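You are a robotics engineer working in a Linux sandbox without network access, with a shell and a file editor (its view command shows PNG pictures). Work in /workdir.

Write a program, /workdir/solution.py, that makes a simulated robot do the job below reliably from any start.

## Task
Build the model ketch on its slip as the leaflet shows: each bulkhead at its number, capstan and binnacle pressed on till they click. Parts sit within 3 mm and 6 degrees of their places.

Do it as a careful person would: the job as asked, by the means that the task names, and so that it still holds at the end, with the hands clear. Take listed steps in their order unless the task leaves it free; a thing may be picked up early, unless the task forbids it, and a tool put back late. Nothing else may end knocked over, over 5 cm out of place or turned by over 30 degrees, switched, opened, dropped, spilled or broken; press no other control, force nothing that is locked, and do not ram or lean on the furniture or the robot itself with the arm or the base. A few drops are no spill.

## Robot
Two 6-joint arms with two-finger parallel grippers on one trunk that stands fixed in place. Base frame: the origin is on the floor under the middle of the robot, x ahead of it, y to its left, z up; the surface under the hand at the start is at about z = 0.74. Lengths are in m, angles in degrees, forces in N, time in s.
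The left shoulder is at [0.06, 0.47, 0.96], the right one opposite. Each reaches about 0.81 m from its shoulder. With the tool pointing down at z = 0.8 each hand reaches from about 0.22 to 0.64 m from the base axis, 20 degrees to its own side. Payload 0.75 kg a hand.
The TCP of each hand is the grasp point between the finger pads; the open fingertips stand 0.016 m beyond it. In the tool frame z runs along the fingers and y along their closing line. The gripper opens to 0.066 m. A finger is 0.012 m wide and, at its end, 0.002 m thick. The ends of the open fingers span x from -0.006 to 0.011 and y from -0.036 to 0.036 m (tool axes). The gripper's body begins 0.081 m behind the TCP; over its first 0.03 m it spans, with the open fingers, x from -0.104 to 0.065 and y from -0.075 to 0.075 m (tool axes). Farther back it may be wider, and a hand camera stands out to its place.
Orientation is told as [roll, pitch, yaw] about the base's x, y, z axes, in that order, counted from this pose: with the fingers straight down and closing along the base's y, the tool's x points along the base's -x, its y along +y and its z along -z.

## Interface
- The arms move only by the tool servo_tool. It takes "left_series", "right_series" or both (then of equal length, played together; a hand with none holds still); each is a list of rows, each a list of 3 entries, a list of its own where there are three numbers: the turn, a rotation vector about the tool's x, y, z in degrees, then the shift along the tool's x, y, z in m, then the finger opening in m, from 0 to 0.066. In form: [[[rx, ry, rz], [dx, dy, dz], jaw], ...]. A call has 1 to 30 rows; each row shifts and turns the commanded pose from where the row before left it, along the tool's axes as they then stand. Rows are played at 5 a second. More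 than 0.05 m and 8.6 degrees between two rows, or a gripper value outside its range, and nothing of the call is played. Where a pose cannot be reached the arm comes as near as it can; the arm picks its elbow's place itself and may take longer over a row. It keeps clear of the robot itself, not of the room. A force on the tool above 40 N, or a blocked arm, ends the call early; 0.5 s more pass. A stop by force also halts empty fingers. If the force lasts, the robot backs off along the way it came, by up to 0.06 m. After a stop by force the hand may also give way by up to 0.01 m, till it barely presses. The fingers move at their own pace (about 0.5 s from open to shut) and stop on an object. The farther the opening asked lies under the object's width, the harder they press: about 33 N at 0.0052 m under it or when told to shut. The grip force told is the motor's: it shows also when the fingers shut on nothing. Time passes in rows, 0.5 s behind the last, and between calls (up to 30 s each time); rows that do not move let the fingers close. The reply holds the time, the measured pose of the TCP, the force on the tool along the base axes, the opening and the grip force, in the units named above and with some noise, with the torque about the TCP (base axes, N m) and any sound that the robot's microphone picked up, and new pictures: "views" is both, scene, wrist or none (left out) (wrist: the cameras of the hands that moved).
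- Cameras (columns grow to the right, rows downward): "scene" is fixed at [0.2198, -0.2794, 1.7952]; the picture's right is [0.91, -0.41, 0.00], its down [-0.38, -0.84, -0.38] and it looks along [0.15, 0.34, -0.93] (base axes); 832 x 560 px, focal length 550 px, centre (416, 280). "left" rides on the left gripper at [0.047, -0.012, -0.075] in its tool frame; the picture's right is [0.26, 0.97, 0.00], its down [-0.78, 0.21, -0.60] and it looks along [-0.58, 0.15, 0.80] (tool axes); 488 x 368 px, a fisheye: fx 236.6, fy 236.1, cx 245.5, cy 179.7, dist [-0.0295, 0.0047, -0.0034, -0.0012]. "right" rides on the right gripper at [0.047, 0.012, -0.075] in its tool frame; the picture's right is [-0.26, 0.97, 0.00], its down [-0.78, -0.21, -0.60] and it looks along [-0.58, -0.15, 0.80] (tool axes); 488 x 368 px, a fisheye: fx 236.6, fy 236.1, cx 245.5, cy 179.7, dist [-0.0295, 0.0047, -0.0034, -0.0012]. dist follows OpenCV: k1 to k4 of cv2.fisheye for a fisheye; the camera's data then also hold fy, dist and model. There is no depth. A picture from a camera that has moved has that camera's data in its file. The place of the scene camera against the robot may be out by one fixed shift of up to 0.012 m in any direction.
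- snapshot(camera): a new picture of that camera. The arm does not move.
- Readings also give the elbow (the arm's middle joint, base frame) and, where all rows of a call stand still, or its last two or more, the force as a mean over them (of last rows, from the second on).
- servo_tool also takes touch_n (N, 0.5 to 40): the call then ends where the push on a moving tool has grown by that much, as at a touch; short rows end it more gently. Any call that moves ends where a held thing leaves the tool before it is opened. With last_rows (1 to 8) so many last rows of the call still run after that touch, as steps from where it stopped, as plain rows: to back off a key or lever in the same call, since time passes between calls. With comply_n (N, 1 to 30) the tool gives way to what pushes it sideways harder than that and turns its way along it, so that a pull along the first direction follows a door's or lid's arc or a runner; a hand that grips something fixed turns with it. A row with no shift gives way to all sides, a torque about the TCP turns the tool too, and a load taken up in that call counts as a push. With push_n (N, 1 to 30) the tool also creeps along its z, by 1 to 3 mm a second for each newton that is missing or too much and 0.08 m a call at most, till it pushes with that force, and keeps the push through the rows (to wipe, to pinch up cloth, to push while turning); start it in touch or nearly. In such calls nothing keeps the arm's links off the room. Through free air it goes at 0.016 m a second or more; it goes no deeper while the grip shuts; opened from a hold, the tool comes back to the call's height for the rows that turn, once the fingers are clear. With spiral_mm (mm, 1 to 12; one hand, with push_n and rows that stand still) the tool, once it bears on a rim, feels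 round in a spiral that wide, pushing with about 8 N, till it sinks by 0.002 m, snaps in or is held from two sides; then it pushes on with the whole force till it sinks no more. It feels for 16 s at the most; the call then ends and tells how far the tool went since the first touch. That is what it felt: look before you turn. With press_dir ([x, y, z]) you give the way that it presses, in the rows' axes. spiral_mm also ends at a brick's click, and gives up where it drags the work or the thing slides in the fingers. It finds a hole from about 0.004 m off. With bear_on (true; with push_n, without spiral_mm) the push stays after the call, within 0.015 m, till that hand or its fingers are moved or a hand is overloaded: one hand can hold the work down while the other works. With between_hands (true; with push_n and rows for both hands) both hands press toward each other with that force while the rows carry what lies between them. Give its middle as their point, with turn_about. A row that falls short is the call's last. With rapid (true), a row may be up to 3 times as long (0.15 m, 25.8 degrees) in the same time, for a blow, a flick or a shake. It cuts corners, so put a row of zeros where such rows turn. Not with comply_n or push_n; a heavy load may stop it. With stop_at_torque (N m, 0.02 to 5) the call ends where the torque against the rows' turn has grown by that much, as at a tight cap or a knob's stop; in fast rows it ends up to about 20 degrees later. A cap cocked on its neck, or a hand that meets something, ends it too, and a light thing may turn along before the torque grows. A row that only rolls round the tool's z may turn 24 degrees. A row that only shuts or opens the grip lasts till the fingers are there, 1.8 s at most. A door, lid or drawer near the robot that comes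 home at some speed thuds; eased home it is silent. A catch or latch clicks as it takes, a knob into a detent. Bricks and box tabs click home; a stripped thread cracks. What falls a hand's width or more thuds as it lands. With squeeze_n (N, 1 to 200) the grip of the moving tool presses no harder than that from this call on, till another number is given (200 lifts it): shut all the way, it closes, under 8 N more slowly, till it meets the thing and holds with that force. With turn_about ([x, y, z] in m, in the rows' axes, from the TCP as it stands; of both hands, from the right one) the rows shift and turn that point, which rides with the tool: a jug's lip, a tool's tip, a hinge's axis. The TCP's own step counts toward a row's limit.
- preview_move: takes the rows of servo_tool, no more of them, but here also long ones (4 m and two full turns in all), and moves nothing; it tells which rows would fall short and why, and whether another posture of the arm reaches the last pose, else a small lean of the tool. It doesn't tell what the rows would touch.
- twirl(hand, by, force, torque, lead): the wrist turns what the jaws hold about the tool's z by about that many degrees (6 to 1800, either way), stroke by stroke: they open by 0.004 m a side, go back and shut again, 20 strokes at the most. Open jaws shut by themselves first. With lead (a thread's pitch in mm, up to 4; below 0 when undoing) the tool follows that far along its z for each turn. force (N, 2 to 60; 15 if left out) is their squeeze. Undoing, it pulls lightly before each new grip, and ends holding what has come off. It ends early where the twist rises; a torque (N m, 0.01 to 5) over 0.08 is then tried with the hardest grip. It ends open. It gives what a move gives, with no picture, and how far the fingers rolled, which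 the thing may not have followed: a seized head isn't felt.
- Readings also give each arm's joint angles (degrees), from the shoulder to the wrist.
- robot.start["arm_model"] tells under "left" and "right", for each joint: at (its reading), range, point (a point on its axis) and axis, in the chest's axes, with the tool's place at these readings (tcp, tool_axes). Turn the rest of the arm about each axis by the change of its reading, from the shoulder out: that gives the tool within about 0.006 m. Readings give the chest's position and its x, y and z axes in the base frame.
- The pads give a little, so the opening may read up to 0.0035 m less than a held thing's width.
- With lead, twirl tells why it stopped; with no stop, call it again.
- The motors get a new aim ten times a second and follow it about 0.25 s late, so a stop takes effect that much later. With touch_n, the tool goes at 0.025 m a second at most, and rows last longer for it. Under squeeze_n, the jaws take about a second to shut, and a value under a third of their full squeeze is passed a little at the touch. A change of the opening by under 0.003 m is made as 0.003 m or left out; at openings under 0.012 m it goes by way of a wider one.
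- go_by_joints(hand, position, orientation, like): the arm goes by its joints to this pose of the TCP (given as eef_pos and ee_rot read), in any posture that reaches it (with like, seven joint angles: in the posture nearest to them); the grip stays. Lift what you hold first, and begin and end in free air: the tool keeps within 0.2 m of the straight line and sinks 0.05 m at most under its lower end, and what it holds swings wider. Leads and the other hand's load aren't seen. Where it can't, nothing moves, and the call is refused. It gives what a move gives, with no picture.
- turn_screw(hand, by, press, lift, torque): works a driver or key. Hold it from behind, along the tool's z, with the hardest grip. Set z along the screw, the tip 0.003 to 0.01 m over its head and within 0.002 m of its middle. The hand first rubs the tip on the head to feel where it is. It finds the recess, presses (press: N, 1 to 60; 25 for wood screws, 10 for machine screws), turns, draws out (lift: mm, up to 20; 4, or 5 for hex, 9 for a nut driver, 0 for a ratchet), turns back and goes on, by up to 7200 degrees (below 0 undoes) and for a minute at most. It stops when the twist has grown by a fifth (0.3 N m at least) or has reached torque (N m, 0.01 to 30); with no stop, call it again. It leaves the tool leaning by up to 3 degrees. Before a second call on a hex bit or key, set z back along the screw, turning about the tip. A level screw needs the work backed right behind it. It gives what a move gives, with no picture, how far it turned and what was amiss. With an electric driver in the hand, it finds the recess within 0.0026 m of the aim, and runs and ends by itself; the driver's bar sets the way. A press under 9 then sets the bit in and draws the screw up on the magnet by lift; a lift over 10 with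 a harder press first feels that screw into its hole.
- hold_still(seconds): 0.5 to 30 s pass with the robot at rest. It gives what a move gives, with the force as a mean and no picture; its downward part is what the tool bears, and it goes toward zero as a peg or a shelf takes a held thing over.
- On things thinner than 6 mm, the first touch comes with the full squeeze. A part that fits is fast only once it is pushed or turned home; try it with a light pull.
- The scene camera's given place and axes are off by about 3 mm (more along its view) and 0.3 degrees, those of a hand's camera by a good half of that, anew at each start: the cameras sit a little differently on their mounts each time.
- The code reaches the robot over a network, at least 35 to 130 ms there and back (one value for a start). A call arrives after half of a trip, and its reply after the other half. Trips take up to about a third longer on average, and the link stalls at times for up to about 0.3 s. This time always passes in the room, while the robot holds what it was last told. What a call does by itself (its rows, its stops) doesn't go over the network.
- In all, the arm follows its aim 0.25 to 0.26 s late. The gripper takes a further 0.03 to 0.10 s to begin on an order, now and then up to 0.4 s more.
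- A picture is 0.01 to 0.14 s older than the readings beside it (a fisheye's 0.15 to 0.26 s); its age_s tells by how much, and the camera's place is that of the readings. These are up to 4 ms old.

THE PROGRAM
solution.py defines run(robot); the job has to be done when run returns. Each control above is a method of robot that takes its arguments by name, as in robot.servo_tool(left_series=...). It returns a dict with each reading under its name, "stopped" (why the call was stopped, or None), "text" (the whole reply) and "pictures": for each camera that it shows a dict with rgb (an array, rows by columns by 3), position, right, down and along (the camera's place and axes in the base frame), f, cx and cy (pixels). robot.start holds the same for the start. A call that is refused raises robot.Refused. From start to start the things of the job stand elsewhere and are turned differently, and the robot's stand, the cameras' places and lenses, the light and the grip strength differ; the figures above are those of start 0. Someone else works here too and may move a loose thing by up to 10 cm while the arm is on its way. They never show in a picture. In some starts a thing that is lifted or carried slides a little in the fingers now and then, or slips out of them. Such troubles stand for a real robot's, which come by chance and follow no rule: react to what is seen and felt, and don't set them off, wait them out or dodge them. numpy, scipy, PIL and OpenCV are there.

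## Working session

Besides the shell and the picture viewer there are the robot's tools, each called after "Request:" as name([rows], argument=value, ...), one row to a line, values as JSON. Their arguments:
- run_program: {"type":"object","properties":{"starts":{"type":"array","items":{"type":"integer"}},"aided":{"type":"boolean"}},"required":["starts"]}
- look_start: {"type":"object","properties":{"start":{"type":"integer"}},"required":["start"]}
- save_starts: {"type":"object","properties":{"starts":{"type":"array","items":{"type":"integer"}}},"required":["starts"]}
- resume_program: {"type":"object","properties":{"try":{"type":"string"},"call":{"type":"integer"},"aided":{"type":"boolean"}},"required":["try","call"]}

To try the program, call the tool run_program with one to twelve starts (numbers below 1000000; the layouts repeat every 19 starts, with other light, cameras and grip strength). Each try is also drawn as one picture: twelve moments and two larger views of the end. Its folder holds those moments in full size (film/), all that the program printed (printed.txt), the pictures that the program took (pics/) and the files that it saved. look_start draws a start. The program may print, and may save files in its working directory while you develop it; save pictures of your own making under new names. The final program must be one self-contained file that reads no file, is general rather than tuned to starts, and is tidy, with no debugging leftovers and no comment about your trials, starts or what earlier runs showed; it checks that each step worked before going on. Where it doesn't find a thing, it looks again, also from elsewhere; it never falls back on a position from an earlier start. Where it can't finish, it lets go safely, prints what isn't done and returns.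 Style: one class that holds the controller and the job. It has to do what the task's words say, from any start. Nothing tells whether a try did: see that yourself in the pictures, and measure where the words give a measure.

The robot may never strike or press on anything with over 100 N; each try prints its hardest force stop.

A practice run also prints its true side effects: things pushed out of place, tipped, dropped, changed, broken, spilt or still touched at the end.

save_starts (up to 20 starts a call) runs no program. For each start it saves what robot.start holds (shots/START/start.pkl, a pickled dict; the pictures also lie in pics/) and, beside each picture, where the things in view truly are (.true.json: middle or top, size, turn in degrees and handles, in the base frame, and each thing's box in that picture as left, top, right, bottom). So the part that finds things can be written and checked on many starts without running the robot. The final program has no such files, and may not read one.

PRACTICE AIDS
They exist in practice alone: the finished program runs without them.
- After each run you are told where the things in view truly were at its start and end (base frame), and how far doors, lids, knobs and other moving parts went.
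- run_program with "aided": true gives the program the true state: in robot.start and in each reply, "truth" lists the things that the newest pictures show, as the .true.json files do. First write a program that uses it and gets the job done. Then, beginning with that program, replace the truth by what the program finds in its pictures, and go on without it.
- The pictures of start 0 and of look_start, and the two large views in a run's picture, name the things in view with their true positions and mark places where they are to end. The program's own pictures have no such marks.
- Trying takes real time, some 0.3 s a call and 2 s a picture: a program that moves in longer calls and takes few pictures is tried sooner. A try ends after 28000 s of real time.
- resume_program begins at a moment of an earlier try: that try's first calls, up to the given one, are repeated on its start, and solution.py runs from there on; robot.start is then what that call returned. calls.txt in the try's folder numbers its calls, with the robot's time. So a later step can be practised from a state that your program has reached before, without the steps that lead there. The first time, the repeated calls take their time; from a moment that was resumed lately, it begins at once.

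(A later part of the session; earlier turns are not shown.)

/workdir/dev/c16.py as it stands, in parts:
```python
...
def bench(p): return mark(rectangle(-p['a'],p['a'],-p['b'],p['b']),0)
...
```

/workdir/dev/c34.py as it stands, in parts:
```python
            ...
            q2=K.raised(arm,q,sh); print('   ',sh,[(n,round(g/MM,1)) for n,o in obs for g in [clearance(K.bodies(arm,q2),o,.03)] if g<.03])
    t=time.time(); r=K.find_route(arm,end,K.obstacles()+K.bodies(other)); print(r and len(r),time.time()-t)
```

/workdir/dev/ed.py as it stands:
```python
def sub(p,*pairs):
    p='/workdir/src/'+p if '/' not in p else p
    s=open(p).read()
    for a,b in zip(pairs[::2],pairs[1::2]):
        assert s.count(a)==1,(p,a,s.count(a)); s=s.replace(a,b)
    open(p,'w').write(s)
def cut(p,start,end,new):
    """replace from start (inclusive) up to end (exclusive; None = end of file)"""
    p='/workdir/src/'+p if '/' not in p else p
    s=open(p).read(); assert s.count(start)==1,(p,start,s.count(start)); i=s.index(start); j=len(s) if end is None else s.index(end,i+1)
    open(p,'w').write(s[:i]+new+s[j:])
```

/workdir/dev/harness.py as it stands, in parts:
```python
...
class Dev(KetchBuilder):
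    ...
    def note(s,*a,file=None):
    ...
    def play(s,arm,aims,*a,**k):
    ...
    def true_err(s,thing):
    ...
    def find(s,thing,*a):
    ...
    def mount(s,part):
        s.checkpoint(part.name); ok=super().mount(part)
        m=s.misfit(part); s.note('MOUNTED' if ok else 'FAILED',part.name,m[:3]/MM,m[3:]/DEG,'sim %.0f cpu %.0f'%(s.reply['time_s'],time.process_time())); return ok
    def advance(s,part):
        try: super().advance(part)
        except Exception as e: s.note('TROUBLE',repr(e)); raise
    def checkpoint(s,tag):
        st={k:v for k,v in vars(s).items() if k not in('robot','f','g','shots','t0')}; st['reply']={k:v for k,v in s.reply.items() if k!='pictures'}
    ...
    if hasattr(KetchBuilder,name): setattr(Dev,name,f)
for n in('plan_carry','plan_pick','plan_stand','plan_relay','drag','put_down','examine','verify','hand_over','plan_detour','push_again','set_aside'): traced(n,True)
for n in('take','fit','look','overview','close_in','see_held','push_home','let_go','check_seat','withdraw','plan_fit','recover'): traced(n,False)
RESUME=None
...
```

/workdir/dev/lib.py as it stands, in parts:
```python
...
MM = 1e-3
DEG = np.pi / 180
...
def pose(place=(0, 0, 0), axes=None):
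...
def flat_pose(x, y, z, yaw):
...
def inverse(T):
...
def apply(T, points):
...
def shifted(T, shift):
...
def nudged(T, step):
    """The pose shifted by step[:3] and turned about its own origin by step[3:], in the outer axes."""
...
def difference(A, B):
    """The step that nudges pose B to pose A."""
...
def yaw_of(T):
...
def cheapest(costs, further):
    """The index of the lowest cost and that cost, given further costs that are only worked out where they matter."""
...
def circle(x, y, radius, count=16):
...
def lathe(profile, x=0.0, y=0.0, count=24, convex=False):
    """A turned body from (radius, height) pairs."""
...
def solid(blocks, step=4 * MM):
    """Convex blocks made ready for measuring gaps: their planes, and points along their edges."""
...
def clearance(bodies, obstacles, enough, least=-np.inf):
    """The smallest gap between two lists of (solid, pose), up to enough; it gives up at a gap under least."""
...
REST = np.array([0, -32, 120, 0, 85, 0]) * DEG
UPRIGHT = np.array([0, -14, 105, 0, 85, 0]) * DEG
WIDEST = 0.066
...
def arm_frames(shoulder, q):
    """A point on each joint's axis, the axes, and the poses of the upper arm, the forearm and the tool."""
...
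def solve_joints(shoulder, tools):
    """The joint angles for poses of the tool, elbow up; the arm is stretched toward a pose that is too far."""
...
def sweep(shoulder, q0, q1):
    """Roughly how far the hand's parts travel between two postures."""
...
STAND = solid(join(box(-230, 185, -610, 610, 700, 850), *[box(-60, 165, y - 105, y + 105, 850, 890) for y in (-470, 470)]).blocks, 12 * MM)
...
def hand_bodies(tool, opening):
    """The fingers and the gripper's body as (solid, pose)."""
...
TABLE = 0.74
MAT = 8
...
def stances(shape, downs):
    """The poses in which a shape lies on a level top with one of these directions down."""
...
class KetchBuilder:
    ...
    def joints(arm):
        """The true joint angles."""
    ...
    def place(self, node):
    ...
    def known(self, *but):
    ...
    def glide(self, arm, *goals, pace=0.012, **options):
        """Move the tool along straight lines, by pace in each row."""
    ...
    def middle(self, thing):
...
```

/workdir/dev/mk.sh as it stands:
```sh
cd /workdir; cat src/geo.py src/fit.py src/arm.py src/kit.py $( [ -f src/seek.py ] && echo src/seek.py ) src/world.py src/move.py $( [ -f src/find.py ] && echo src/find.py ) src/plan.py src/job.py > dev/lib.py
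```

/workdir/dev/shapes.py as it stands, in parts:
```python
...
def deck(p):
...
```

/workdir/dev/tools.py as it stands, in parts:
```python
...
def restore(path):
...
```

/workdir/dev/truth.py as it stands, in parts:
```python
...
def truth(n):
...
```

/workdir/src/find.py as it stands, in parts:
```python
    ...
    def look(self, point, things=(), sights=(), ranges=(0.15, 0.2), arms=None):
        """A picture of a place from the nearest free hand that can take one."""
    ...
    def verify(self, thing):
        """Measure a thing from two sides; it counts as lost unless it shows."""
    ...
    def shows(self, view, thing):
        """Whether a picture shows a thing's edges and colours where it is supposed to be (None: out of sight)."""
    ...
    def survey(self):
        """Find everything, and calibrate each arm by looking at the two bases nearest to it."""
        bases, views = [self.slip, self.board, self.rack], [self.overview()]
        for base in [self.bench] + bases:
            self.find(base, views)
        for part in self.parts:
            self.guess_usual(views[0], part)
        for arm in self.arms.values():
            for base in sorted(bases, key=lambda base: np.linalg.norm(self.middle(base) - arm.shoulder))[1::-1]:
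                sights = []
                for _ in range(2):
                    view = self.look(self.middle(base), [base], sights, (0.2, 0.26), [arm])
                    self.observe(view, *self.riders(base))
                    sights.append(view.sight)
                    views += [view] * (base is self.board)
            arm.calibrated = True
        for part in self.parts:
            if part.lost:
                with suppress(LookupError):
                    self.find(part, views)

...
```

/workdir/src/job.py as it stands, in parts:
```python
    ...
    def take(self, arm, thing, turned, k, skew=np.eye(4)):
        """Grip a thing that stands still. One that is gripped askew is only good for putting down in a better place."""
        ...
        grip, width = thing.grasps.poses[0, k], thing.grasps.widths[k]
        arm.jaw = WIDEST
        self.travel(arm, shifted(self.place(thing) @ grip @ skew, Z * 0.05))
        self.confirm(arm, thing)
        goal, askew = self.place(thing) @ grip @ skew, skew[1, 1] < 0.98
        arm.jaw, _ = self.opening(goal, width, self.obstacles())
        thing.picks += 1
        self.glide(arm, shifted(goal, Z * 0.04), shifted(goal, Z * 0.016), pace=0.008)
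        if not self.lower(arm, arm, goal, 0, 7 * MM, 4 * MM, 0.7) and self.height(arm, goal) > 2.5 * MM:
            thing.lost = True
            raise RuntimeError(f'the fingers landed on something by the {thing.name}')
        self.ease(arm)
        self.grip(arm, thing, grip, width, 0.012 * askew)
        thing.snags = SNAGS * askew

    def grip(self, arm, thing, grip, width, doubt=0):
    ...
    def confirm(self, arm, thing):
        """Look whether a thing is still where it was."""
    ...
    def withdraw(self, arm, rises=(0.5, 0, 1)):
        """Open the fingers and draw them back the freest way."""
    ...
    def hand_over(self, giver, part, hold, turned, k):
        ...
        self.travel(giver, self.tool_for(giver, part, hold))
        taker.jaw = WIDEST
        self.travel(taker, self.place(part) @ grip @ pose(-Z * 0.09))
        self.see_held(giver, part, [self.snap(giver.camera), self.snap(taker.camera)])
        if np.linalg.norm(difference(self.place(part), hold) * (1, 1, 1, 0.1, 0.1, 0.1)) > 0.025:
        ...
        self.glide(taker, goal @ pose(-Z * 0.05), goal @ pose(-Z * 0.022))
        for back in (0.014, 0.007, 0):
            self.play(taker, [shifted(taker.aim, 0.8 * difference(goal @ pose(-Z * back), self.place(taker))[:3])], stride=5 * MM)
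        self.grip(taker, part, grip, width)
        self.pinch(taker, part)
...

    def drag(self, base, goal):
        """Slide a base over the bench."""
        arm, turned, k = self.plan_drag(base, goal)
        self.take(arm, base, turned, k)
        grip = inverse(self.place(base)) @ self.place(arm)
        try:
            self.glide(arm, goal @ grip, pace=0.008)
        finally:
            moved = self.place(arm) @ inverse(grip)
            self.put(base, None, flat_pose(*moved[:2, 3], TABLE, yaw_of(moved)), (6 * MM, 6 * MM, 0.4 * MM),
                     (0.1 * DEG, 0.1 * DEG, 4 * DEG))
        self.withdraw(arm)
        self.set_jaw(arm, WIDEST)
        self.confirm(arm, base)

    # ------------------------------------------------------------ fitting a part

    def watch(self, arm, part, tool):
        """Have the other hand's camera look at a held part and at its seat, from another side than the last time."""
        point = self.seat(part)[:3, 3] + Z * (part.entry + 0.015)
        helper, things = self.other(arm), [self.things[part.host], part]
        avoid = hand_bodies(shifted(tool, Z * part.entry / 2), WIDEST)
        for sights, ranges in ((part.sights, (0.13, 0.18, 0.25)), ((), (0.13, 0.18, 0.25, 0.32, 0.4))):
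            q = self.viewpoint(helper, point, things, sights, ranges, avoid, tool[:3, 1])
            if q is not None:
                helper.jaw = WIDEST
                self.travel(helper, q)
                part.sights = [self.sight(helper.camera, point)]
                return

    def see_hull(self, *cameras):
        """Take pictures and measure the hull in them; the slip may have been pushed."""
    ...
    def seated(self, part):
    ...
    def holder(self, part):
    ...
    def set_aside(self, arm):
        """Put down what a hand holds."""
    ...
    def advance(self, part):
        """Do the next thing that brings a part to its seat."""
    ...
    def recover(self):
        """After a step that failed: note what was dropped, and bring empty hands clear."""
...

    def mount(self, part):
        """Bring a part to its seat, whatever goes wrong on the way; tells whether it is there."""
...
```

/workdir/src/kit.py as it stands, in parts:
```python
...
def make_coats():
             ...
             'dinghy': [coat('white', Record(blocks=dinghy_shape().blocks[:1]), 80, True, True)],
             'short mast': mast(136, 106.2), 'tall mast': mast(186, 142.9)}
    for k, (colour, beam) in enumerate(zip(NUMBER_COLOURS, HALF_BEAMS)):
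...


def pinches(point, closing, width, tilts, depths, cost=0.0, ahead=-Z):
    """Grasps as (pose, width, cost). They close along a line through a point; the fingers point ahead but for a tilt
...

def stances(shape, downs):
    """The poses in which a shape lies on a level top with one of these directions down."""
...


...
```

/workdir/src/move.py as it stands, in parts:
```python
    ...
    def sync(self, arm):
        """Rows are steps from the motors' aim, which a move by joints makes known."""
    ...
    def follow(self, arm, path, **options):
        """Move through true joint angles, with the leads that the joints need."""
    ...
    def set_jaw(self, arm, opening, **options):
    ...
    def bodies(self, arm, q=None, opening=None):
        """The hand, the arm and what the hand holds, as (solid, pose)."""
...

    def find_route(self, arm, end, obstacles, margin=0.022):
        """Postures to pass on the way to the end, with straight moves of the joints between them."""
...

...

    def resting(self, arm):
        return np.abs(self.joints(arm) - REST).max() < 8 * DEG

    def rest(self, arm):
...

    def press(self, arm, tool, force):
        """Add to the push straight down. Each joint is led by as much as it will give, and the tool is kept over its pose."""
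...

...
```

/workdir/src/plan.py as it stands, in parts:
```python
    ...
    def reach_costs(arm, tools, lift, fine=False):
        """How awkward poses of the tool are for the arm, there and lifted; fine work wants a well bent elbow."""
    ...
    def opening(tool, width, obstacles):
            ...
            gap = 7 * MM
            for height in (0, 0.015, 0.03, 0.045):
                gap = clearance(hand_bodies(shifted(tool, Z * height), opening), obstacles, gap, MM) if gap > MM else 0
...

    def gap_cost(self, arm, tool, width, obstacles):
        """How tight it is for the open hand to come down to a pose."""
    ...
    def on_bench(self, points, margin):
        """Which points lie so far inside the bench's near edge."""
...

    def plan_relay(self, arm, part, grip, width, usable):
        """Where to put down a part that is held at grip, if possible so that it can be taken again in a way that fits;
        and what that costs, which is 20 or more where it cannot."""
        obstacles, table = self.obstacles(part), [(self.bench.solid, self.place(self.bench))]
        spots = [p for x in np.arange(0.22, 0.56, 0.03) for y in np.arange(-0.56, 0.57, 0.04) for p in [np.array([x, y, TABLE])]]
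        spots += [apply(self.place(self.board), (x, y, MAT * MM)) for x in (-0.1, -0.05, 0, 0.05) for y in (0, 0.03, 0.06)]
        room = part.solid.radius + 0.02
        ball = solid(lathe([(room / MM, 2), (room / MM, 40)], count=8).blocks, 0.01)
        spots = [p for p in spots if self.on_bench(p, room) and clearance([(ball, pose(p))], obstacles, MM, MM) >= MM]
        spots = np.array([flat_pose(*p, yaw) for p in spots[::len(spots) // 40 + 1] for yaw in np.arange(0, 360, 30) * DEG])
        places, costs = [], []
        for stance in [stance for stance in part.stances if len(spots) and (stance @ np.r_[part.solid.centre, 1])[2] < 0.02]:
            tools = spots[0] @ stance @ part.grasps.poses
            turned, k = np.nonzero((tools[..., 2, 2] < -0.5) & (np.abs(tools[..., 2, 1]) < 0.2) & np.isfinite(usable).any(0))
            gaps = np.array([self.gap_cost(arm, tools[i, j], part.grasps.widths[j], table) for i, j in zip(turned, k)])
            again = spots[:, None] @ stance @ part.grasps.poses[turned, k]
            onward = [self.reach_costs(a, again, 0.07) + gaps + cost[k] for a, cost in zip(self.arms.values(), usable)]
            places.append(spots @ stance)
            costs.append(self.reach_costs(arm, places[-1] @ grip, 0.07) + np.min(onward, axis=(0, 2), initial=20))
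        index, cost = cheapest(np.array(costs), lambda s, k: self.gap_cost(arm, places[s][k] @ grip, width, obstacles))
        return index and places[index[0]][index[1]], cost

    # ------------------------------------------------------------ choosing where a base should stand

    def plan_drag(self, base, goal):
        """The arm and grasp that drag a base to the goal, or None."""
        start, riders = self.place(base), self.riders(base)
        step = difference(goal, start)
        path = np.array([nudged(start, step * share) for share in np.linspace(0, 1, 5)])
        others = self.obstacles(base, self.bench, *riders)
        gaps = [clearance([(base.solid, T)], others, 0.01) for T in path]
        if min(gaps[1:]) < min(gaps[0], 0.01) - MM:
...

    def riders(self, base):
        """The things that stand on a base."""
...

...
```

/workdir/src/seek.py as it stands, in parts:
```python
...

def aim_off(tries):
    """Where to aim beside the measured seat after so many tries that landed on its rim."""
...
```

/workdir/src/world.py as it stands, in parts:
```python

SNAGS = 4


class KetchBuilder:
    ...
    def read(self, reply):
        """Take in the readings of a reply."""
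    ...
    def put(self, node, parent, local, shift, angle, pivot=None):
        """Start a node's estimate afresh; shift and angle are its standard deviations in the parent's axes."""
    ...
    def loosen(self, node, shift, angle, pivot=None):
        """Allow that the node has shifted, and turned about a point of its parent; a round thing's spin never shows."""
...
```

```bash
cd /workdir/dev; cat > p1.py <<'E'
from ed import *
cut('move.py','    def find_route(','    def resting(','''    def find_route(self, arm, end, margin=0.022, slack=0.0):
        """Postures to pass on the way to the end, with straight moves of the joints between them. Where the start or the
        end is tighter than the margin, the gap has to grow with the distance from it, beyond a slack."""
        start, obstacles = self.joints(arm), self.obstacles() + self.bodies(self.other(arm))
        opening = arm.width if arm.held else min(arm.width, arm.jaw)
        tight = [(q, clearance(self.bodies(arm, q, opening), obstacles, margin)) for q in (start, end)]
        tight = [(q, gap) for q, gap in tight if gap < margin]

        def free(q):
            need = min([margin] + [gap - 2 * MM + 0.2 * max(sweep(arm.shoulder, q, near) - slack, 0) for near, gap in tight])
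            return clearance(self.bodies(arm, q, opening), obstacles, margin, need) >= need

        def ways_out(q):
            back = -arm_frames(arm.shoulder, q).tool[:3, 2]
            shifts = [Z * 0.04, Z * 0.09, Z * 0.16, Z * 0.24, back * 0.07, back * 0.14, back * 0.1 + Z * 0.1]
            shifts += [(x, y, 0.14) for x, y in circle(0, 0, 0.05, 6)] * bool(slack)
            return [self.raised(arm, q, shift) for shift in shifts] + [np.r_[q[0], folded[1:5], q[5]] for folded in (REST, UPRIGHT)]

        @lru_cache(maxsize=None)
        def length(a, b):
            return sweep(arm.shoulder, stops[a], stops[b])

        @lru_cache(maxsize=None)
        def passable(a, b):
            shares = np.linspace(1, 0, int(length(a, b) / 0.02) + 2, endpoint=False)
            return all(free(stops[a] + share * (stops[b] - stops[a])) for k in (0, 2, 1, 3) for share in shares[k::4])

        stops = [start, *ways_out(start), *ways_out(end), end]
        last, half = len(stops) - 1, len(stops) // 2
        routes = [sorted({0, a, b, last}) for a in range(half) for b in range(half, last + 1)]
        for route in sorted(routes, key=lambda route: sum(map(length, route, route[1:])) + 0.03 * len(route)):
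            if all(map(passable, route, route[1:])):
                return [stops[k] for k in route[1:]]
        return None

    def travel(self, arm, goal, jaw=None):
        """Bring the arm to a posture, or its tool to a pose, keeping clear of everything. If a new opening is given, the
        fingers have the narrower one on the way."""
        self.sync(arm)
        end, other = goal if goal.ndim == 1 else solve_joints(arm.shoulder, goal), self.other(arm)
        jaw = arm.jaw if jaw is None else jaw
        arm.jaw = min(arm.jaw, jaw)
        route = clearance(self.bodies(arm, end), self.bodies(other), 0.03) >= 0.03 and self.find_route(arm, end)
        if not route and not self.resting(other) and goal is not REST:
            self.rest(other)
            route = self.find_route(arm, end)
        route = route or self.find_route(arm, end, 0.02, 0.07) or self.find_route(arm, end, 0.01, 0.2)
        if not route:
            raise RuntimeError(f'no free way for the {arm.name} arm')
        here, path = self.joints(arm), []
        for q in route:
            count = int(max(sweep(arm.shoulder, here, q) / 0.045, np.linalg.norm(q - here) / (7 * DEG))) + 2
            path += list(np.linspace(here, q, count + 1)[1:]) + [q]
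            here = q
        self.follow(arm, path)
        self.set_jaw(arm, jaw)

''')
sub('find.py','''                arm.jaw = WIDEST
                self.travel(arm, q)
''','''                self.travel(arm, q, WIDEST)
''')
sub('job.py','''        arm.jaw = WIDEST
        self.travel(arm, shifted(self.place(thing) @ grip @ skew, Z * 0.05))
        self.confirm(arm, thing)
        goal, askew = self.place(thing) @ grip @ skew, skew[1, 1] < 0.98
        arm.jaw, _ = self.opening(goal, width, self.obstacles())
        thing.picks += 1
''','''        thing.picks += 1
        thing.grasps.costs[k] += 0.3
        goal, obstacles = self.place(thing) @ grip @ skew, self.obstacles()
        wide = clearance(hand_bodies(shifted(goal, Z * 0.05), WIDEST), obstacles, 0.01) >= 0.01
        self.travel(arm, shifted(goal, Z * 0.05), WIDEST if wide else self.opening(goal, width, obstacles)[0])
        self.confirm(arm, thing)
        goal, askew = self.place(thing) @ grip @ skew, skew[1, 1] < 0.98
        arm.jaw, _ = self.opening(goal, width, self.obstacles())
''','''        taker.jaw = WIDEST
        self.travel(taker, self.place(part) @ grip @ pose(-Z * 0.09))
''','''        self.travel(taker, self.place(part) @ grip @ pose(-Z * 0.09), WIDEST)
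''','''                helper.jaw = WIDEST
                self.travel(helper, q)
''','''                self.travel(helper, q, WIDEST)
''')
sub('plan.py','for height in (0, 0.015, 0.03, 0.045):','for height in (0, 0.015, 0.032, 0.05):')
cut('plan.py','    def plan_relay(','    # ------------------------------------------------------------ choosing where a base','''    def plan_relay(self, arm, part, grip, width, usable):
        """Where to put down a part that is held at grip, if possible so that it can be taken again in a way that fits;
        and what that costs, which is 20 or more where it cannot."""
        obstacles, table = self.obstacles(part), [(self.bench.solid, self.place(self.bench))]
        spots = [p for x in np.arange(0.22, 0.56, 0.03) for y in np.arange(-0.56, 0.57, 0.04) for p in [np.array([x, y, TABLE])]]
        spots += [apply(self.place(self.board), (x, y, MAT * MM)) for x in (-0.1, -0.05, 0, 0.05) for y in (0, 0.03, 0.06)]
        room = min(part.solid.radius, 0.035) + 0.02
        ball = solid(lathe([(room / MM, 2), (room / MM, 40)], count=8).blocks, 0.01)
        spots = [p for p in spots if self.on_bench(p, room) and clearance([(ball, pose(p))], obstacles, MM, MM) >= MM]
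        spots = np.array([flat_pose(*p, yaw) for p in spots[::len(spots) // 40 + 1] for yaw in np.arange(0, 360, 30) * DEG])
        lying = [stance for stance in part.stances if apply(stance, part.solid.centre)[2] < 0.02]
        places, costs = [], []
        for stance in (lying + list(stances(part.shape, [-self.place(part)[2, :3]]))) * bool(len(spots)):
            tools = spots[0] @ stance @ part.grasps.poses
            turned, k = np.nonzero((tools[..., 2, 2] < -0.5) & (np.abs(tools[..., 2, 1]) < 0.2) & np.isfinite(usable).any(0))
            gaps = np.array([self.gap_cost(arm, tools[i, j], part.grasps.widths[j], table) for i, j in zip(turned, k)])
            again = spots[:, None] @ stance @ part.grasps.poses[turned, k]
            onward = [self.reach_costs(a, again, 0.07) + gaps + cost[k] for a, cost in zip(self.arms.values(), usable)]
            onward = np.min(onward, axis=(0, 2), initial=20) if len(places) < len(lying) else 25
            places.append(spots @ stance)
            costs.append(self.reach_costs(arm, places[-1] @ grip, 0.07) + onward)

        def tightness(s, k):
            raised = [(part.solid, shifted(places[s][k], Z * 0.015))]
            clear = clearance(raised, obstacles, 0.012) >= 0.012 and self.on_bench(apply(places[s][k], part.solid.points), 0.015).all()
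            return self.gap_cost(arm, places[s][k] @ grip, width, obstacles) if clear else np.inf

        index, cost = cheapest(np.array(costs), tightness)
        return index and places[index[0]][index[1]], cost

''')
E
PYTHONPATH=. python3 p1.py; cd ..; sh dev/mk.sh; cd dev; sed -i 's/r=K.find_route(arm,end,K.obstacles()+K.bodies(other))/r=K.find_route(arm,end) or K.find_route(arm,end,.02,.07)/' c34.py; python3 c34.py 027_start18/cp_stuck197 | tail -1; ls ../runs/027_start2/*.pkl; cat t4.py
```

```text
2 0.6396684646606445
../runs/027_start2/cp_binnacle.pkl
../runs/027_start2/cp_cabin.pkl
../runs/027_start2/cp_capstan.pkl
../runs/027_start2/cp_deck.pkl
../runs/027_start2/cp_dinghy.pkl
../runs/027_start2/cp_shortmast.pkl
../runs/027_start2/cp_survey.pkl
../runs/027_start2/cp_tallmast.pkl
../runs/027_start2/shots.pkl
../runs/027_start2/truth.pkl
from tools import *
import glob
class Dry(KetchBuilder):
    def drag(s,base,goal):
        d=difference(goal,s.place(base)); s.out.append('[%s %.0f,%.0f,%.0f]'%(base.name,d[0]*100,d[1]*100,d[5]/DEG)); base.local=goal
    def take(s,arm,thing,turned,k,skew=np.eye(4)):
        if skew[1,1]<1: s.out.append('SKEW%s'%(difference(skew,np.eye(4))[3:]/DEG).round())
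        thing.local=thing.local@thing.turns[turned]; s.k=k
def dry(path):
    K=restore(path); K.__class__=Dry; K.out=[]
    for a in K.arms.values(): a.q=REST-a.errors.sum(0); a.width=WIDEST
    for p in K.parts:
        if p.name[:4]=='bulk': K.put(p,K.things[p.host],p.seat,MM,DEG)
        if not p.lost and K.seated(p): continue
        nm=p.name.replace('bulkhead ','b')[:5]
        try:
            cost=None; arm=K.seize(p); pick=K.best_turns(K.pick_options(p))[int(arm.name=='right'),K.k]; K.hang(p,arm,MM,DEG); p.local=inverse(p.grasps.poses[0,K.k]); arm.held=p; arm.width=p.grasps.widths[K.k]
            fit=K.fit_costs(p)[int(arm.name=='right'),K.k]; t=K.plan_fit(arm,p)
            if t is None:
                d=K.plan_detour(arm,p,inverse(p.local),arm.width); K.out.append('%s:%s%.1f>%s'%(nm,arm.name[0],pick,d and d[0].__name__))
            else:
                q=solve_joints(arm.shoulder,K.seat(p)@t@inverse(p.local))
                K.out.append('%s:%s%.1f+%.1f'%(nm,arm.name[0],pick,fit)+('(q%.0f)'%(q[2]/DEG) if q[2]<65*DEG else ''))
            arm.held=None; arm.width=WIDEST
        except LookupError as e: K.out.append(nm+':NONE!!')
        K.put(p,K.things[p.host],p.seat,MM,DEG); p.clicked=True
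    return ' '.join(K.out)
if __name__=='__main__':
  for st in sys.argv[1:]:
    path='/workdir/runs/021_start0/cp_bulkhead1.pkl' if st=='0' else sorted(glob.glob(f'/workdir/runs/02[345]_start{st}/cp_survey.pkl'))[-1]
    t=time.time(); print(st,dry(path),'%.0fs'%(time.time()-t),flush=True)
```

```bash
cd /workdir; ls runs/027_start4 runs/027_start4/film | head -50; python3 -c "
import cv2; im=cv2.imread('runs/027_start4/film.png'); print(im.shape); h=im.shape[0]; cv2.imwrite('v/a.png',im[int(h*.55):])"
```

```text
runs/027_start4:
calls.txt
cp_binnacle.pkl
cp_cabin.pkl
cp_capstan.pkl
cp_deck.pkl
cp_dinghy.pkl
cp_shortmast.pkl
cp_survey.pkl
cp_tallmast.pkl
film
film.png
log.txt
pics
printed.txt
shots.pkl
solution.py
steps.txt
truth.pkl

runs/027_start4/film:
00_0s.png
01_30s.png
02_65s.png
03_96s.png
04_132s.png
05_190s.png
06_246s.png
07_311s.png
08_397s.png
09_518s.png
10_642s.png
11_755s.png
(1000, 1280, 3)
```

View /workdir/v/a.png

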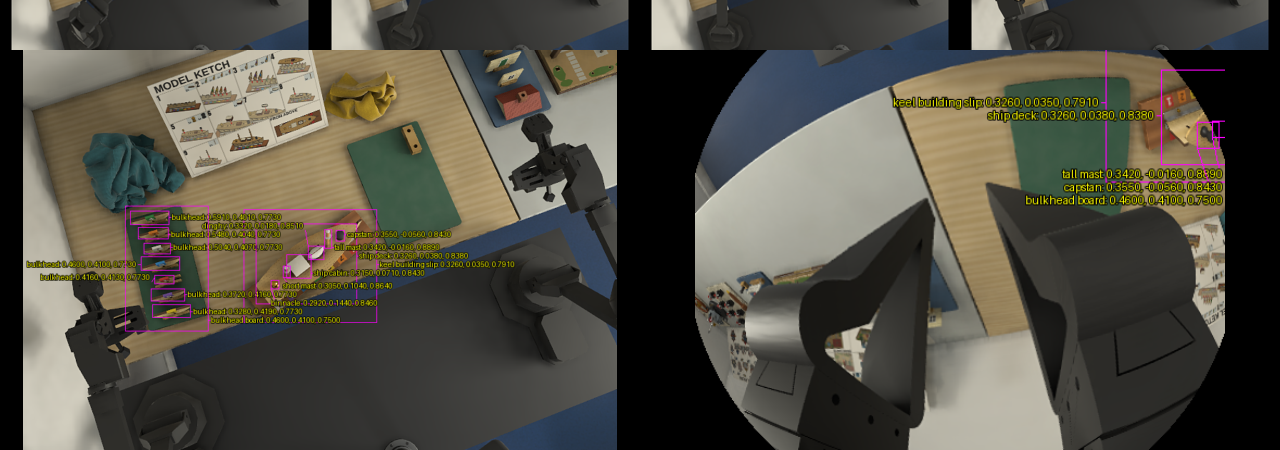

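```bash
cd /workdir/dev; cat > p1.py <<'E'
from ed import *
sub('kit.py','''def stances(shape, downs):''','''def shoves():
    """Ways to push the slip by its edge with the open fingers: the tool's pose, the way it pushes, and how the slip moves
    for each 2 cm of that."""
    contacts = [((x, -50 * side, 8), Y * side) for x in (-150, -75, 0, 75, 150) for side in (-1, 1)]
    contacts += [((-190 * side, 0, 8), X * side) for side in (-1, 1)]
    return [Record(tool=tool, way=way, step=flat_pose(*0.02 * way[:2], 0, 0.02 * np.cross(point, way)[2] * MM / 0.17 ** 2))
            for point, way in contacts for tool, _, _ in pinches(np.array(point), np.cross(way, Z), 0, (25, 35, 45), (-2,))]


def stances(shape, downs):''')
sub('plan.py','''    def riders(self, base):''','''    def plan_shove(self, base, goal):
        """The arm and the shove that bring a base nearest to the goal, and the base's poses on the way; or None."""
        arms, ways, start = list(self.arms.values()), shoves(), self.place(base)
        others, obstacles = self.obstacles(base, *self.riders(base)), self.obstacles()
        things = self.obstacles(base, self.bench, *self.riders(base))
        least = min(clearance([(base.solid, start)], things, 0.012), 0.012) - 2 * MM
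        paths = np.array([[start @ np.linalg.matrix_power(way.step, k) for k in range(11)] for way in ways])
        tools = paths @ np.array([way.tool for way in ways])[:, None]
        misses = np.array([[astray(T, goal) for T in path] for path in paths])
        costs = np.maximum.accumulate([self.reach_costs(arm, tools, 0.05) for arm in arms], 2) + 100 * misses

        def tightness(a, w, count):
            free = all(clearance([(base.solid, T)], things, 0.012) >= least and clearance(hand_bodies(tool, WIDEST), others, MM) >= MM
                       for T, tool in zip(paths[w, :count + 1], tools[w]))
            before = shifted(tools[w, 0], -0.02 * start[:3, :3] @ ways[w].way)
            return self.gap_cost(arms[a], before, WIDEST - 0.008, obstacles) if free else np.inf

        index, _ = cheapest(np.where(misses < astray(start, goal) - 5 * MM, costs, np.inf), tightness)
        return index and (arms[index[0]], ways[index[1]], paths[index[1], :index[2] + 1])

    def riders(self, base):''')
sub('world.py','''SNAGS = 4
''','''SNAGS = 4
''')
sub('seek.py','''def aim_off(tries):''','''def astray(T, goal):
    """How far a base stands from a goal, with its turn counted as a length."""
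    return np.linalg.norm(difference(T, goal) * (1, 1, 0, 0, 0, 0.12))


def aim_off(tries):''')
sub('job.py','''    # ------------------------------------------------------------ fitting a part
''','''    def shove(self, arm, way, path):
        """Push the slip along a path of poses."""
        before = shifted(path[0] @ way.tool, -0.02 * path[0, :3, :3] @ way.way)
        self.travel(arm, shifted(before, Z * 0.05), WIDEST)
        self.confirm(arm, self.slip)
        path = self.place(self.slip) @ inverse(path[0]) @ path
        before = shifted(path[0] @ way.tool, -0.02 * path[0, :3, :3] @ way.way)
        self.glide(arm, shifted(before, Z * 0.02), before, pace=0.008)
        try:
            self.glide(arm, *path @ way.tool, pace=0.005)
        finally:
            moved = self.place(arm) @ inverse(way.tool)
            self.put(self.slip, None, flat_pose(*moved[:2, 3], TABLE, yaw_of(moved)), (8 * MM, 8 * MM, 0.4 * MM),
                     (0.1 * DEG, 0.1 * DEG, 4 * DEG))
        back = -0.03 * path[-1, :3, :3] @ way.way
        self.glide(arm, shifted(self.place(arm), back + Z * 0.01), shifted(self.place(arm), 2 * back + Z * 0.07))
        self.confirm(arm, self.slip)

    # ------------------------------------------------------------ fitting a part
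''')
cut('job.py','    def mount(self, part):',None,'''    def persist(self, thing, done, step, patience=30):
        """Repeat a step with a thing until it is done, whatever goes wrong on the way; tells whether it is."""
        failed = False
        while patience > 0 and not done(thing):
            patience -= 1
            try:
                if failed:
                    self.recover()
                step(thing)
                failed = False
            except (RuntimeError, LookupError, self.robot.Refused) as trouble:
                print(f'{thing.name}: {trouble}')
                patience -= 12 if isinstance(trouble, LookupError) else 1
                thing.snags, failed = thing.snags + 1, True
        return done(thing)

    def mount(self, part):
        return self.persist(part, self.seated, self.advance)

    def review(self, parts):
        """Look whether mounted parts are still in their seats."""
        view = None
        for part in parts:
            self.loosen(part, 0.7 * MM, 0.7 * DEG)
            with suppress(RuntimeError):
                if not (view and self.shows(view, part)):
                    view = None
                    view = self.look(self.middle(part), [part], ranges=(0.2, 0.26))
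                    if not self.shows(view, part):
                        view = None
                        self.verify(part)

    def assemble(self, parts):
        """Mount parts in their order, until a review finds them all in their seats; tells whether they are."""
        for _ in range(3):
            if not all(self.mount(part) for part in parts):
                return False
            self.review(parts)
            if all(map(self.seated, parts)):
                return True
        return False

    def at_home(self, base):
        return not base.lost and astray(self.place(base), base.home) < 0.03

    def bring_home(self, base):
        """Do the next thing that brings a base back to where it stood; a slip with its deck on can only be pushed."""
        if base.lost:
            self.find(base)
        elif self.deck.parent is not base:
            step = difference(base.home, self.place(base))
            goals = (nudged(self.place(base), step * share) for share in (1, 0.9, 0.8, 0.6, 0.4))
            self.drag(base, next((goal for goal in goals if self.plan_drag(base, goal)), base.home))
        elif plan := self.plan_shove(base, base.home):
            self.shove(*plan)
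        else:
            raise LookupError('no way to push it back')

    def build(self):
        """Do the job, put the bases back and clear the hands; tells what is not done."""
        arms, bases = self.arms.values(), [self.rack, self.slip]
        if not self.persist(self.bench, lambda _: all(arm.calibrated for arm in arms), lambda _: self.survey(), 14):
            return ['nothing is built']
        for base in bases:
            base.home = self.place(base)
        _ = self.assemble(self.parts[:7]) and self.assemble(self.parts[7:])
        for arm in arms:
            if arm.held:
                self.persist(arm.held, lambda part: not self.holder(part), lambda part: self.set_aside(self.holder(part)), 4)
        for base in bases + [self.rack]:
            self.persist(base, self.at_home, self.bring_home, 13)
        for arm in arms:
            self.persist(self.bench, lambda _: self.resting(arm), lambda _: self.rest(arm), 4)
        return ([f'the {part.name} is not in its place' for part in self.parts if not self.seated(part)]
                + [f'the {base.name} is not back where it stood' for base in bases if not self.at_home(base)])
''')
sub('job.py','''        arm, turned, k = self.plan_drag(base, goal)
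        self.take(arm, base, turned, k)
''','''        plan = self.plan_drag(base, goal)
        if plan is None:
            raise LookupError(f'no way to slide the {base.name}')
        arm, turned, k = plan
        self.take(arm, base, turned, k)
''')
E
grep -n "def aim_off" ../src/*.py; PYTHONPATH=. python3 p1.py; cd ..; cat > dev/m5.py <<'E'
def main(d):
    if RESUME: d.read(d.robot.start)
    d.note('UNDONE',d.build())
E
python3 - <<'E'
import sys; sys.path.insert(0,'/workdir/dev')
from ed import *
sub('/workdir/dev/harness.py','''    def advance(s,part):
        try: super().advance(part)
        except Exception as e: s.note('TROUBLE',repr(e)); raise
''','''    def persist(s,thing,done,step,*a):
        def f(t):
            try: step(t)
            except Exception as e: s.note('TROUBLE',repr(e)); raise
        return super().persist(thing,done,f,*a)
    def survey(s):
        super().survey(); s.note('SURVEY sim %.0f'%s.reply['time_s'],[a.errors[0]/DEG for a in s.arms.values()]); s.checkpoint('survey')
    def review(s,parts):
        n=s.robot.n; super().review(parts); s.note('review',s.robot.n-n,[p.name for p in parts if not s.seated(p)]); s.checkpoint('review%d'%s.robot.n)
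    def bring_home(s,base):
        s.note('home',base.name,(difference(s.place(base),base.home)*(1e3,1e3,1,1,1,1/DEG))[[0,1,5]],s.true_err(base)); super().bring_home(base)
''','''        s.checkpoint(part.name); ok=super().mount(part)
''','''        if s.seated(part): return True
        s.checkpoint(part.name); ok=super().mount(part)
''',"'plan_relay','drag',","'plan_relay','plan_shove','drag',")
sub('job.py','''        for base in bases:
            base.home = self.place(base)
''','')
sub('find.py','''        for part in self.parts:
            if part.lost:
                with suppress(LookupError):
                    self.find(part, views)
''','''        for base in bases:
            base.home = self.place(base)
        for part in self.parts:
            if part.lost:
                with suppress(LookupError):
                    self.find(part, views)
''')
E
sh dev/mk.sh; cd dev; cat > c35.py <<'E'
from tools import *
import glob
for f in sys.argv[1:]:
    K=restore(sorted(glob.glob(f'/workdir/runs/02[3-7]_start{f}/cp_tallmast.pkl'))[-1]); K0=restore(sorted(glob.glob(f'/workdir/runs/02[3-7]_start{f}/cp_survey.pkl'))[-1]); home=K0.place(K0.slip)
    p=K.things['tall mast']; K.put(p,K.deck,p.seat,MM,DEG)
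    for i in range(6):
        print(f,(difference(K.place(K.slip),home)*(1e3,1e3,1,1,1,1/DEG))[[0,1,5]].round(),end=' ')
        if astray(K.place(K.slip),home)<.03: print('home'); break
        t=time.time(); plan=K.plan_shove(K.slip,home)
        if not plan: print('NONE'); break
        print(plan[0].name,plan[1].tool[:3,3].round(2),plan[1].tool[:3,2].round(2),len(plan[2]),'%.1fs'%(time.time()-t)); K.slip.local=plan[2][-1]
E
python3 c35.py 2 4 10 6 17
```

```text
../src/seek.py:185:def aim_off(tries):
2 [-179.  -43.  -15.] NONE
4 [-235.    3.   16.] NONE
10 [-178.  -38.   -0.] right [ 0.15 -0.06  0.03] [ 0.    0.42 -0.91] 7 0.6s
10 [-70.   9.  35.] left [-0.15 -0.06  0.02] [ 0.    0.57 -0.82] 4 0.2s
10 [-23.  45.  18.] NONE
6 [-173.    3.   14.] right [ 0.15 -0.06  0.03] [ 0.    0.42 -0.91] 5 0.5s
6 [-102.   38.   38.] left [-0.08 -0.06  0.03] [ 0.    0.42 -0.91] 3 0.3s
6 [-71.  64.  32.] NONE
17 [-174.   -1.    1.] NONE
```

```bash
cd /workdir/dev; cat truth.py | head -14; python3 - <<'E'
from truth import truth
import glob,re
for n in range(19):
    T=truth(n); s=T['slip'] if 'slip' in T else [t for k,t in T.items() if 'slip' in k][0]
    dr=[l.split(']')[1].strip() for f in sorted(glob.glob(f'/workdir/runs/02[3-7]_start{n}/log.txt'))[-1:] for l in open(f) if ' drag ' in l]
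    print(n,s['centre'],s['yaw'],dr)
E
```

```text
import json,glob
W={50:1,80:2,98:3,106:4,102:5,90:6,70:7}
def key(t):
    n=t['name']
    if n=='bulkhead': return 'bulkhead %d'%W[round(t['size'][1]*1000)]
    return {'keel building slip':'slip','ship deck':'deck','ship cabin':'cabin','bulkhead board':'rack','ship fittings board':'board','ketch leaflet':'leaflet'}.get(n,n)
def truth(n):
    T={}
    for m in [k for k in (n,n%19,n%19+19,n%19+38,n%19+57)][::-1]:
        for f in glob.glob(f'/workdir/shots/{m}/pics/*.true.json'):
            d=json.load(open(f)); d=d if isinstance(d,list) else d.get('things',d)
            for t in d: T[key(t)]=t
    return T
0 [0.552, 0.097, 0.791] -87.0 ['drag slip (0.399 0.062 0.740 y-41 t0)']
1 [0.515, 0.043, 0.791] -96.0 []
2 [0.475, 0.065, 0.791] 102.0 ['drag slip (0.292 0.025 0.740 y87 t0)']
3 [0.509, 0.045, 0.791] -88.0 []
4 [0.561, 0.032, 0.791] -88.0 ['drag slip (0.318 0.031 0.740 y-73 t0)']
5 [0.614, 0.097, 0.791] -91.0 []
6 [0.499, 0.03, 0.791] -87.0 ['drag slip (0.319 0.030 0.740 y-72 t0)']
7 [0.418, 0.085, 0.791] -89.0 []
8 [0.462, 0.099, 0.791] -74.0 []
9 [0.539, 0.054, 0.791] -93.0 []
10 [0.539, 0.085, 0.791] -81.0 ['drag slip (0.356 0.044 0.740 y-81 t0)']
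11 [0.5, 0.056, 0.791] -93.0 []
12 [0.495, 0.036, 0.791] -99.0 []
13 [0.53, 0.114, 0.791] -75.0 []
14 [0.483, 0.048, 0.791] -67.0 []
15 [0.455, 0.081, 0.791] -94.0 []
16 [0.52, 0.086, 0.791] -100.0 []
17 [0.483, 0.041, 0.791] -83.0 ['drag slip (0.301 0.044 0.740 y-83 t0)']
18 [0.422, 0.064, 0.791] -113.0 ['drag slip (0.398 -0.059 0.740 y-173 t0)']
```

```bash
cd /workdir/dev; cat > p1.py <<'E'
from ed import *
cut('kit.py','def shoves():','def stances(','''def slip_ends():
    """The grasps of the keel's ends, which stay free under the deck."""
    return np.array([tool for tool, _, _ in pinches((161, 0, 94), Y, 6, (0, 20, 40, 60), (6,)) + pinches((-151, 0, 60), Y, 6, (-45, -60, -75), (6,))])


''')
cut('plan.py','    def plan_shove(','    def riders(','''    def plan_tow(self, goal):
        """The arm and the grasp at an end of the slip that bring it nearest to the goal, and its poses on the way; or None.
        The slip turns as friction makes it."""
        arms, grips, start = list(self.arms.values()), slip_ends(), self.place(self.slip)
        load = [self.slip] + self.riders(self.slip)
        others, things, obstacles = self.obstacles(*load), self.obstacles(self.bench, *load), self.obstacles()
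        least = clearance([(self.slip.solid, start)], things, 0.012) - 2 * MM
        paths = np.array([[[start @ np.linalg.matrix_power(flat_pose(x, y, 0, grip[0, 3] * y / 0.16 ** 2), k) for k in range(12)]
                           for x, y in circle(0, 0, 0.015, 12)] for grip in grips])
        tools, misses = paths @ grips[:, None, None], np.reshape([astray(T, goal) for T in paths.reshape(-1, 4, 4)], paths.shape[:3])
        costs = np.maximum.accumulate([self.reach_costs(arm, tools, 0.04) for arm in arms], -1) + 100 * misses

        @lru_cache(maxsize=None)
        def free(g, way, k):
            if k == 0:
                return clearance([body for back in (0, 0.02, 0.04, 0.06) for body in hand_bodies(tools[g, 0, 0] @ pose(-Z * back), 0.022)],
                                 obstacles, 3 * MM) >= 3 * MM
            return (free(g, way * (k > 1), k - 1) and clearance([(self.slip.solid, paths[g, way, k])], things, least) >= least
                    and clearance(hand_bodies(tools[g, way, k], 0.022), others, 8 * MM) >= 8 * MM)

        index, _ = cheapest(np.where(misses < astray(start, goal) - 5 * MM, costs, np.inf), lambda _, *way: 0 if free(*way) else np.inf)
        return index and (arms[index[0]], grips[index[1]], paths[index[1:3]][1:index[3] + 1])

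''')
cut('job.py','    def drag(self, base, goal):','    # ------------------------------------------------------------ fitting a part','''    def drag(self, base, goal):
        """Take a base near its middle and slide it over the bench."""
        plan = self.plan_drag(base, goal)
        if plan is None:
            raise LookupError(f'no way to slide the {base.name}')
        self.take(plan[0], base, *plan[1:])
        self.slide(plan[0], base, goal)

    def tow(self, arm, grip, path):
        """Take the slip by an end and slide it over the bench."""
        self.travel(arm, self.place(self.slip) @ grip @ pose(-Z * 0.06), WIDEST)
        self.confirm(arm, self.slip)
        arm.jaw, goal = 0.022, self.place(self.slip) @ grip
        self.glide(arm, goal @ pose(-Z * 0.05), goal @ pose(-Z * 0.02), pace=0.008)
        self.reach_in(arm, goal)
        self.grip(arm, self.slip, grip, 6 * MM)
        self.slide(arm, self.slip, *path)

    def slide(self, arm, base, *path):
        grip = inverse(self.place(base)) @ self.place(arm)
        try:
            self.glide(arm, *[T @ grip for T in path], pace=0.008)
        finally:
            moved = self.place(arm) @ inverse(grip)
            self.put(base, None, flat_pose(*moved[:2, 3], TABLE, yaw_of(moved)), (6 * MM, 6 * MM, 0.4 * MM),
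                     (0.1 * DEG, 0.1 * DEG, 4 * DEG), self.place(arm)[:3, 3])
        self.withdraw(arm)
        self.set_jaw(arm, WIDEST)
        self.confirm(arm, base)

''')
sub('job.py','''        for back in (0.014, 0.007, 0):
            self.play(taker, [shifted(taker.aim, 0.8 * difference(goal @ pose(-Z * back), self.place(taker))[:3])], stride=5 * MM)
''','''        self.reach_in(taker, goal)
''','''        elif plan := self.plan_shove(base, base.home):
            self.shove(*plan)
        else:
            raise LookupError('no way to push it back')
''','''        elif plan := self.plan_tow(base.home):
            self.tow(*plan)
        else:
            raise LookupError('no way to tow it back')
''','a slip with its deck on can only be pushed','a slip with its deck on can only be towed')
sub('move.py','''    def press(self, arm, tool, force):''','''    def reach_in(self, arm, goal):
        """Go the last bit along the fingers."""
        for back in (0.014, 0.007, 0):
            self.play(arm, [shifted(arm.aim, 0.8 * difference(goal @ pose(-Z * back), self.place(arm))[:3])], stride=5 * MM)

    def press(self, arm, tool, force):''')
sub('/workdir/dev/harness.py',"'plan_shove','drag',","'plan_tow','drag',")
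E
PYTHONPATH=. python3 p1.py; sh mk.sh 2>/dev/null || (cd ..; sh dev/mk.sh); sed -i 's/K.plan_shove(K.slip,home)/K.plan_tow(home)/; s/plan\[1\].tool/plan[1]/g' c35.py; python3 c35.py 2 4 10 6 17
```

```text
2 [-179.  -43.  -15.] left [0.16 0.   0.1 ] [ 0.  0. -1.] 7 0.2s
2 [-78. -18. -48.] left [0.16 0.   0.1 ] [ 0.  0. -1.] 2 0.2s
2 [-61.   6. -48.] NONE
4 [-235.    3.   16.] right [0.16 0.   0.1 ] [ 0.  0. -1.] 5 0.2s
4 [-161.   -1.   39.] right [0.16 0.   0.1 ] [ 0.  0. -1.] 1 0.1s
4 [-151.  -12.   39.] NONE
10 [-178.  -38.   -0.] left [-0.16  0.    0.07] [ 0.87  0.   -0.5 ] 8 0.2s
10 [-69.   6. -38.] right [0.16 0.   0.1 ] [-0.34  0.   -0.94] 5 0.1s
10 [  2. -17. -10.] home
6 [-173.    3.   14.] right [0.16 0.   0.1 ] [ 0.  0. -1.] 4 0.2s
6 [-114.   -3.   33.] right [0.16 0.   0.1 ] [ 0.  0. -1.] 1 0.2s
6 [-105.  -15.   33.] right [0.16 0.   0.1 ] [ 0.  0. -1.] 1 0.2s
6 [-91. -21.  36.] NONE
17 [-174.   -1.    1.] right [0.16 0.   0.1 ] [-0.34  0.   -0.94] 6 0.2s
17 [-87. -17.  30.] right [0.16 0.   0.1 ] [ 0.  0. -1.] 1 0.2s
17 [-73. -22.  32.] NONE
```

```bash
cd /workdir/dev; cat > p1.py <<'E'
from ed import *
sub('plan.py','''        The slip turns as friction makes it."""''','''        The slip turns as friction makes it. The stern goes first, for the hand needs more room there."""''',
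'''for arm in arms], -1) + 100 * misses
''','''for arm in arms], -1)
        costs += 100 * misses + 15 * grips[:, 0, 3, None, None]
''')
E
PYTHONPATH=. python3 p1.py; (cd ..; sh dev/mk.sh); python3 c35.py 2 4 10 6 17; cat > c36.py <<'E'
from tools import *
import glob
for f in sys.argv[1:]:
    K=restore(sorted(glob.glob(f'/workdir/runs/02[3-7]_start{f}/cp_tallmast.pkl'))[-1]); S=K.place(K.slip); print(f,S[:2,3],yaw_of(S)/DEG)
    obs=[(t.name,[(t.solid,K.place(t))]) for t in K.known()]+[('stand',[(STAND,np.eye(4))])]
    for g in slip_ends()[8:]:
        T=S@g; B=[b for back in(0,.02,.04,.06) for b in hand_bodies(T@pose(-Z*back),.022)]
        print('  ',g[:3,2].round(2),g[2,0].round(1),[K.reach_costs(a,T,.04).round(1) for a in K.arms.values()],[(n,round(x/MM,1)) for n,o in obs for x in [clearance(B,o,.008)] if x<.008])
E
python3 c36.py 2 17
```

```text
2 [-179.  -43.  -15.] right [-0.16  0.    0.07] [ 0.87  0.   -0.5 ] 6 0.2s
2 [-110.   14.   13.] left [0.16 0.   0.1 ] [-0.34  0.   -0.94] 6 0.2s
2 [-24. -11. -16.] right [-0.16  0.    0.07] [ 0.87  0.   -0.5 ] 2 0.1s
2 [ 2.  3. -6.] home
4 [-235.    3.   16.] right [0.16 0.   0.1 ] [ 0.  0. -1.] 5 0.2s
4 [-161.   -1.   39.] right [0.16 0.   0.1 ] [ 0.  0. -1.] 1 0.1s
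4 [-151.  -12.   39.] NONE
10 [-178.  -38.   -0.] left [-0.16  0.    0.07] [ 0.87  0.   -0.5 ] 8 0.2s
10 [-69.   6. -38.] right [0.16 0.   0.1 ] [-0.34  0.   -0.94] 5 0.1s
10 [  2. -17. -10.] home
6 [-173.    3.   14.] right [0.16 0.   0.1 ] [ 0.  0. -1.] 4 0.2s
6 [-114.   -3.   33.] right [0.16 0.   0.1 ] [ 0.  0. -1.] 1 0.2s
6 [-105.  -15.   33.] right [0.16 0.   0.1 ] [ 0.  0. -1.] 1 0.1s
6 [-91. -21.  36.] NONE
17 [-174.   -1.    1.] right [0.16 0.   0.1 ] [-0.34  0.   -0.94] 6 0.2s
17 [-87. -17.  30.] right [0.16 0.   0.1 ] [ 0.  0. -1.] 1 0.2s
17 [-73. -22.  32.] NONE
2 [0.294 0.022] 87.63402317810565
   [ 0.71  0.   -0.71] -0.7 [np.float64(inf), np.float64(0.5)] [('deck', np.float64(0.0))]
   [ 0.71  0.   -0.71] 0.7 [np.float64(inf), np.float64(0.5)] [('deck', np.float64(2.8))]
   [ 0.87  0.   -0.5 ] -0.9 [np.float64(inf), np.float64(2.0)] [('deck', np.float64(5.2))]
   [ 0.87  0.   -0.5 ] 0.9 [np.float64(inf), np.float64(0.7)] [('deck', np.float64(6.8))]
   [ 0.97  0.   -0.26] -1.0 [np.float64(inf), np.float64(inf)] []
   [ 0.97  0.   -0.26] 1.0 [np.float64(inf), np.float64(0.8)] [('bench', np.float64(-15.3)), ('board', np.float64(-17.3))]
17 [0.306 0.043] -82.10416902394705
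   [ 0.71  0.   -0.71] -0.7 [np.float64(1.3), np.float64(inf)] [('deck', np.float64(-0.6))]
   [ 0.71  0.   -0.71] 0.7 [np.float64(1.3), np.float64(inf)] [('deck', np.float64(2.4))]
   [ 0.87  0.   -0.5 ] -0.9 [np.float64(inf), np.float64(inf)] [('deck', np.float64(4.8)), ('stand', np.float64(7.0))]
   [ 0.87  0.   -0.5 ] 0.9 [np.float64(2.0), np.float64(inf)] [('deck', np.float64(6.3)), ('stand', np.float64(4.0))]
   [ 0.97  0.   -0.26] -1.0 [np.float64(inf), np.float64(inf)] [('stand', np.float64(3.0))]
   [ 0.97  0.   -0.26] 1.0 [np.float64(2.1), np.float64(inf)] [('bench', np.float64(-16.2)), ('bulkhead 3', np.float64(2.8)), ('stand', np.float64(2.5))]
```

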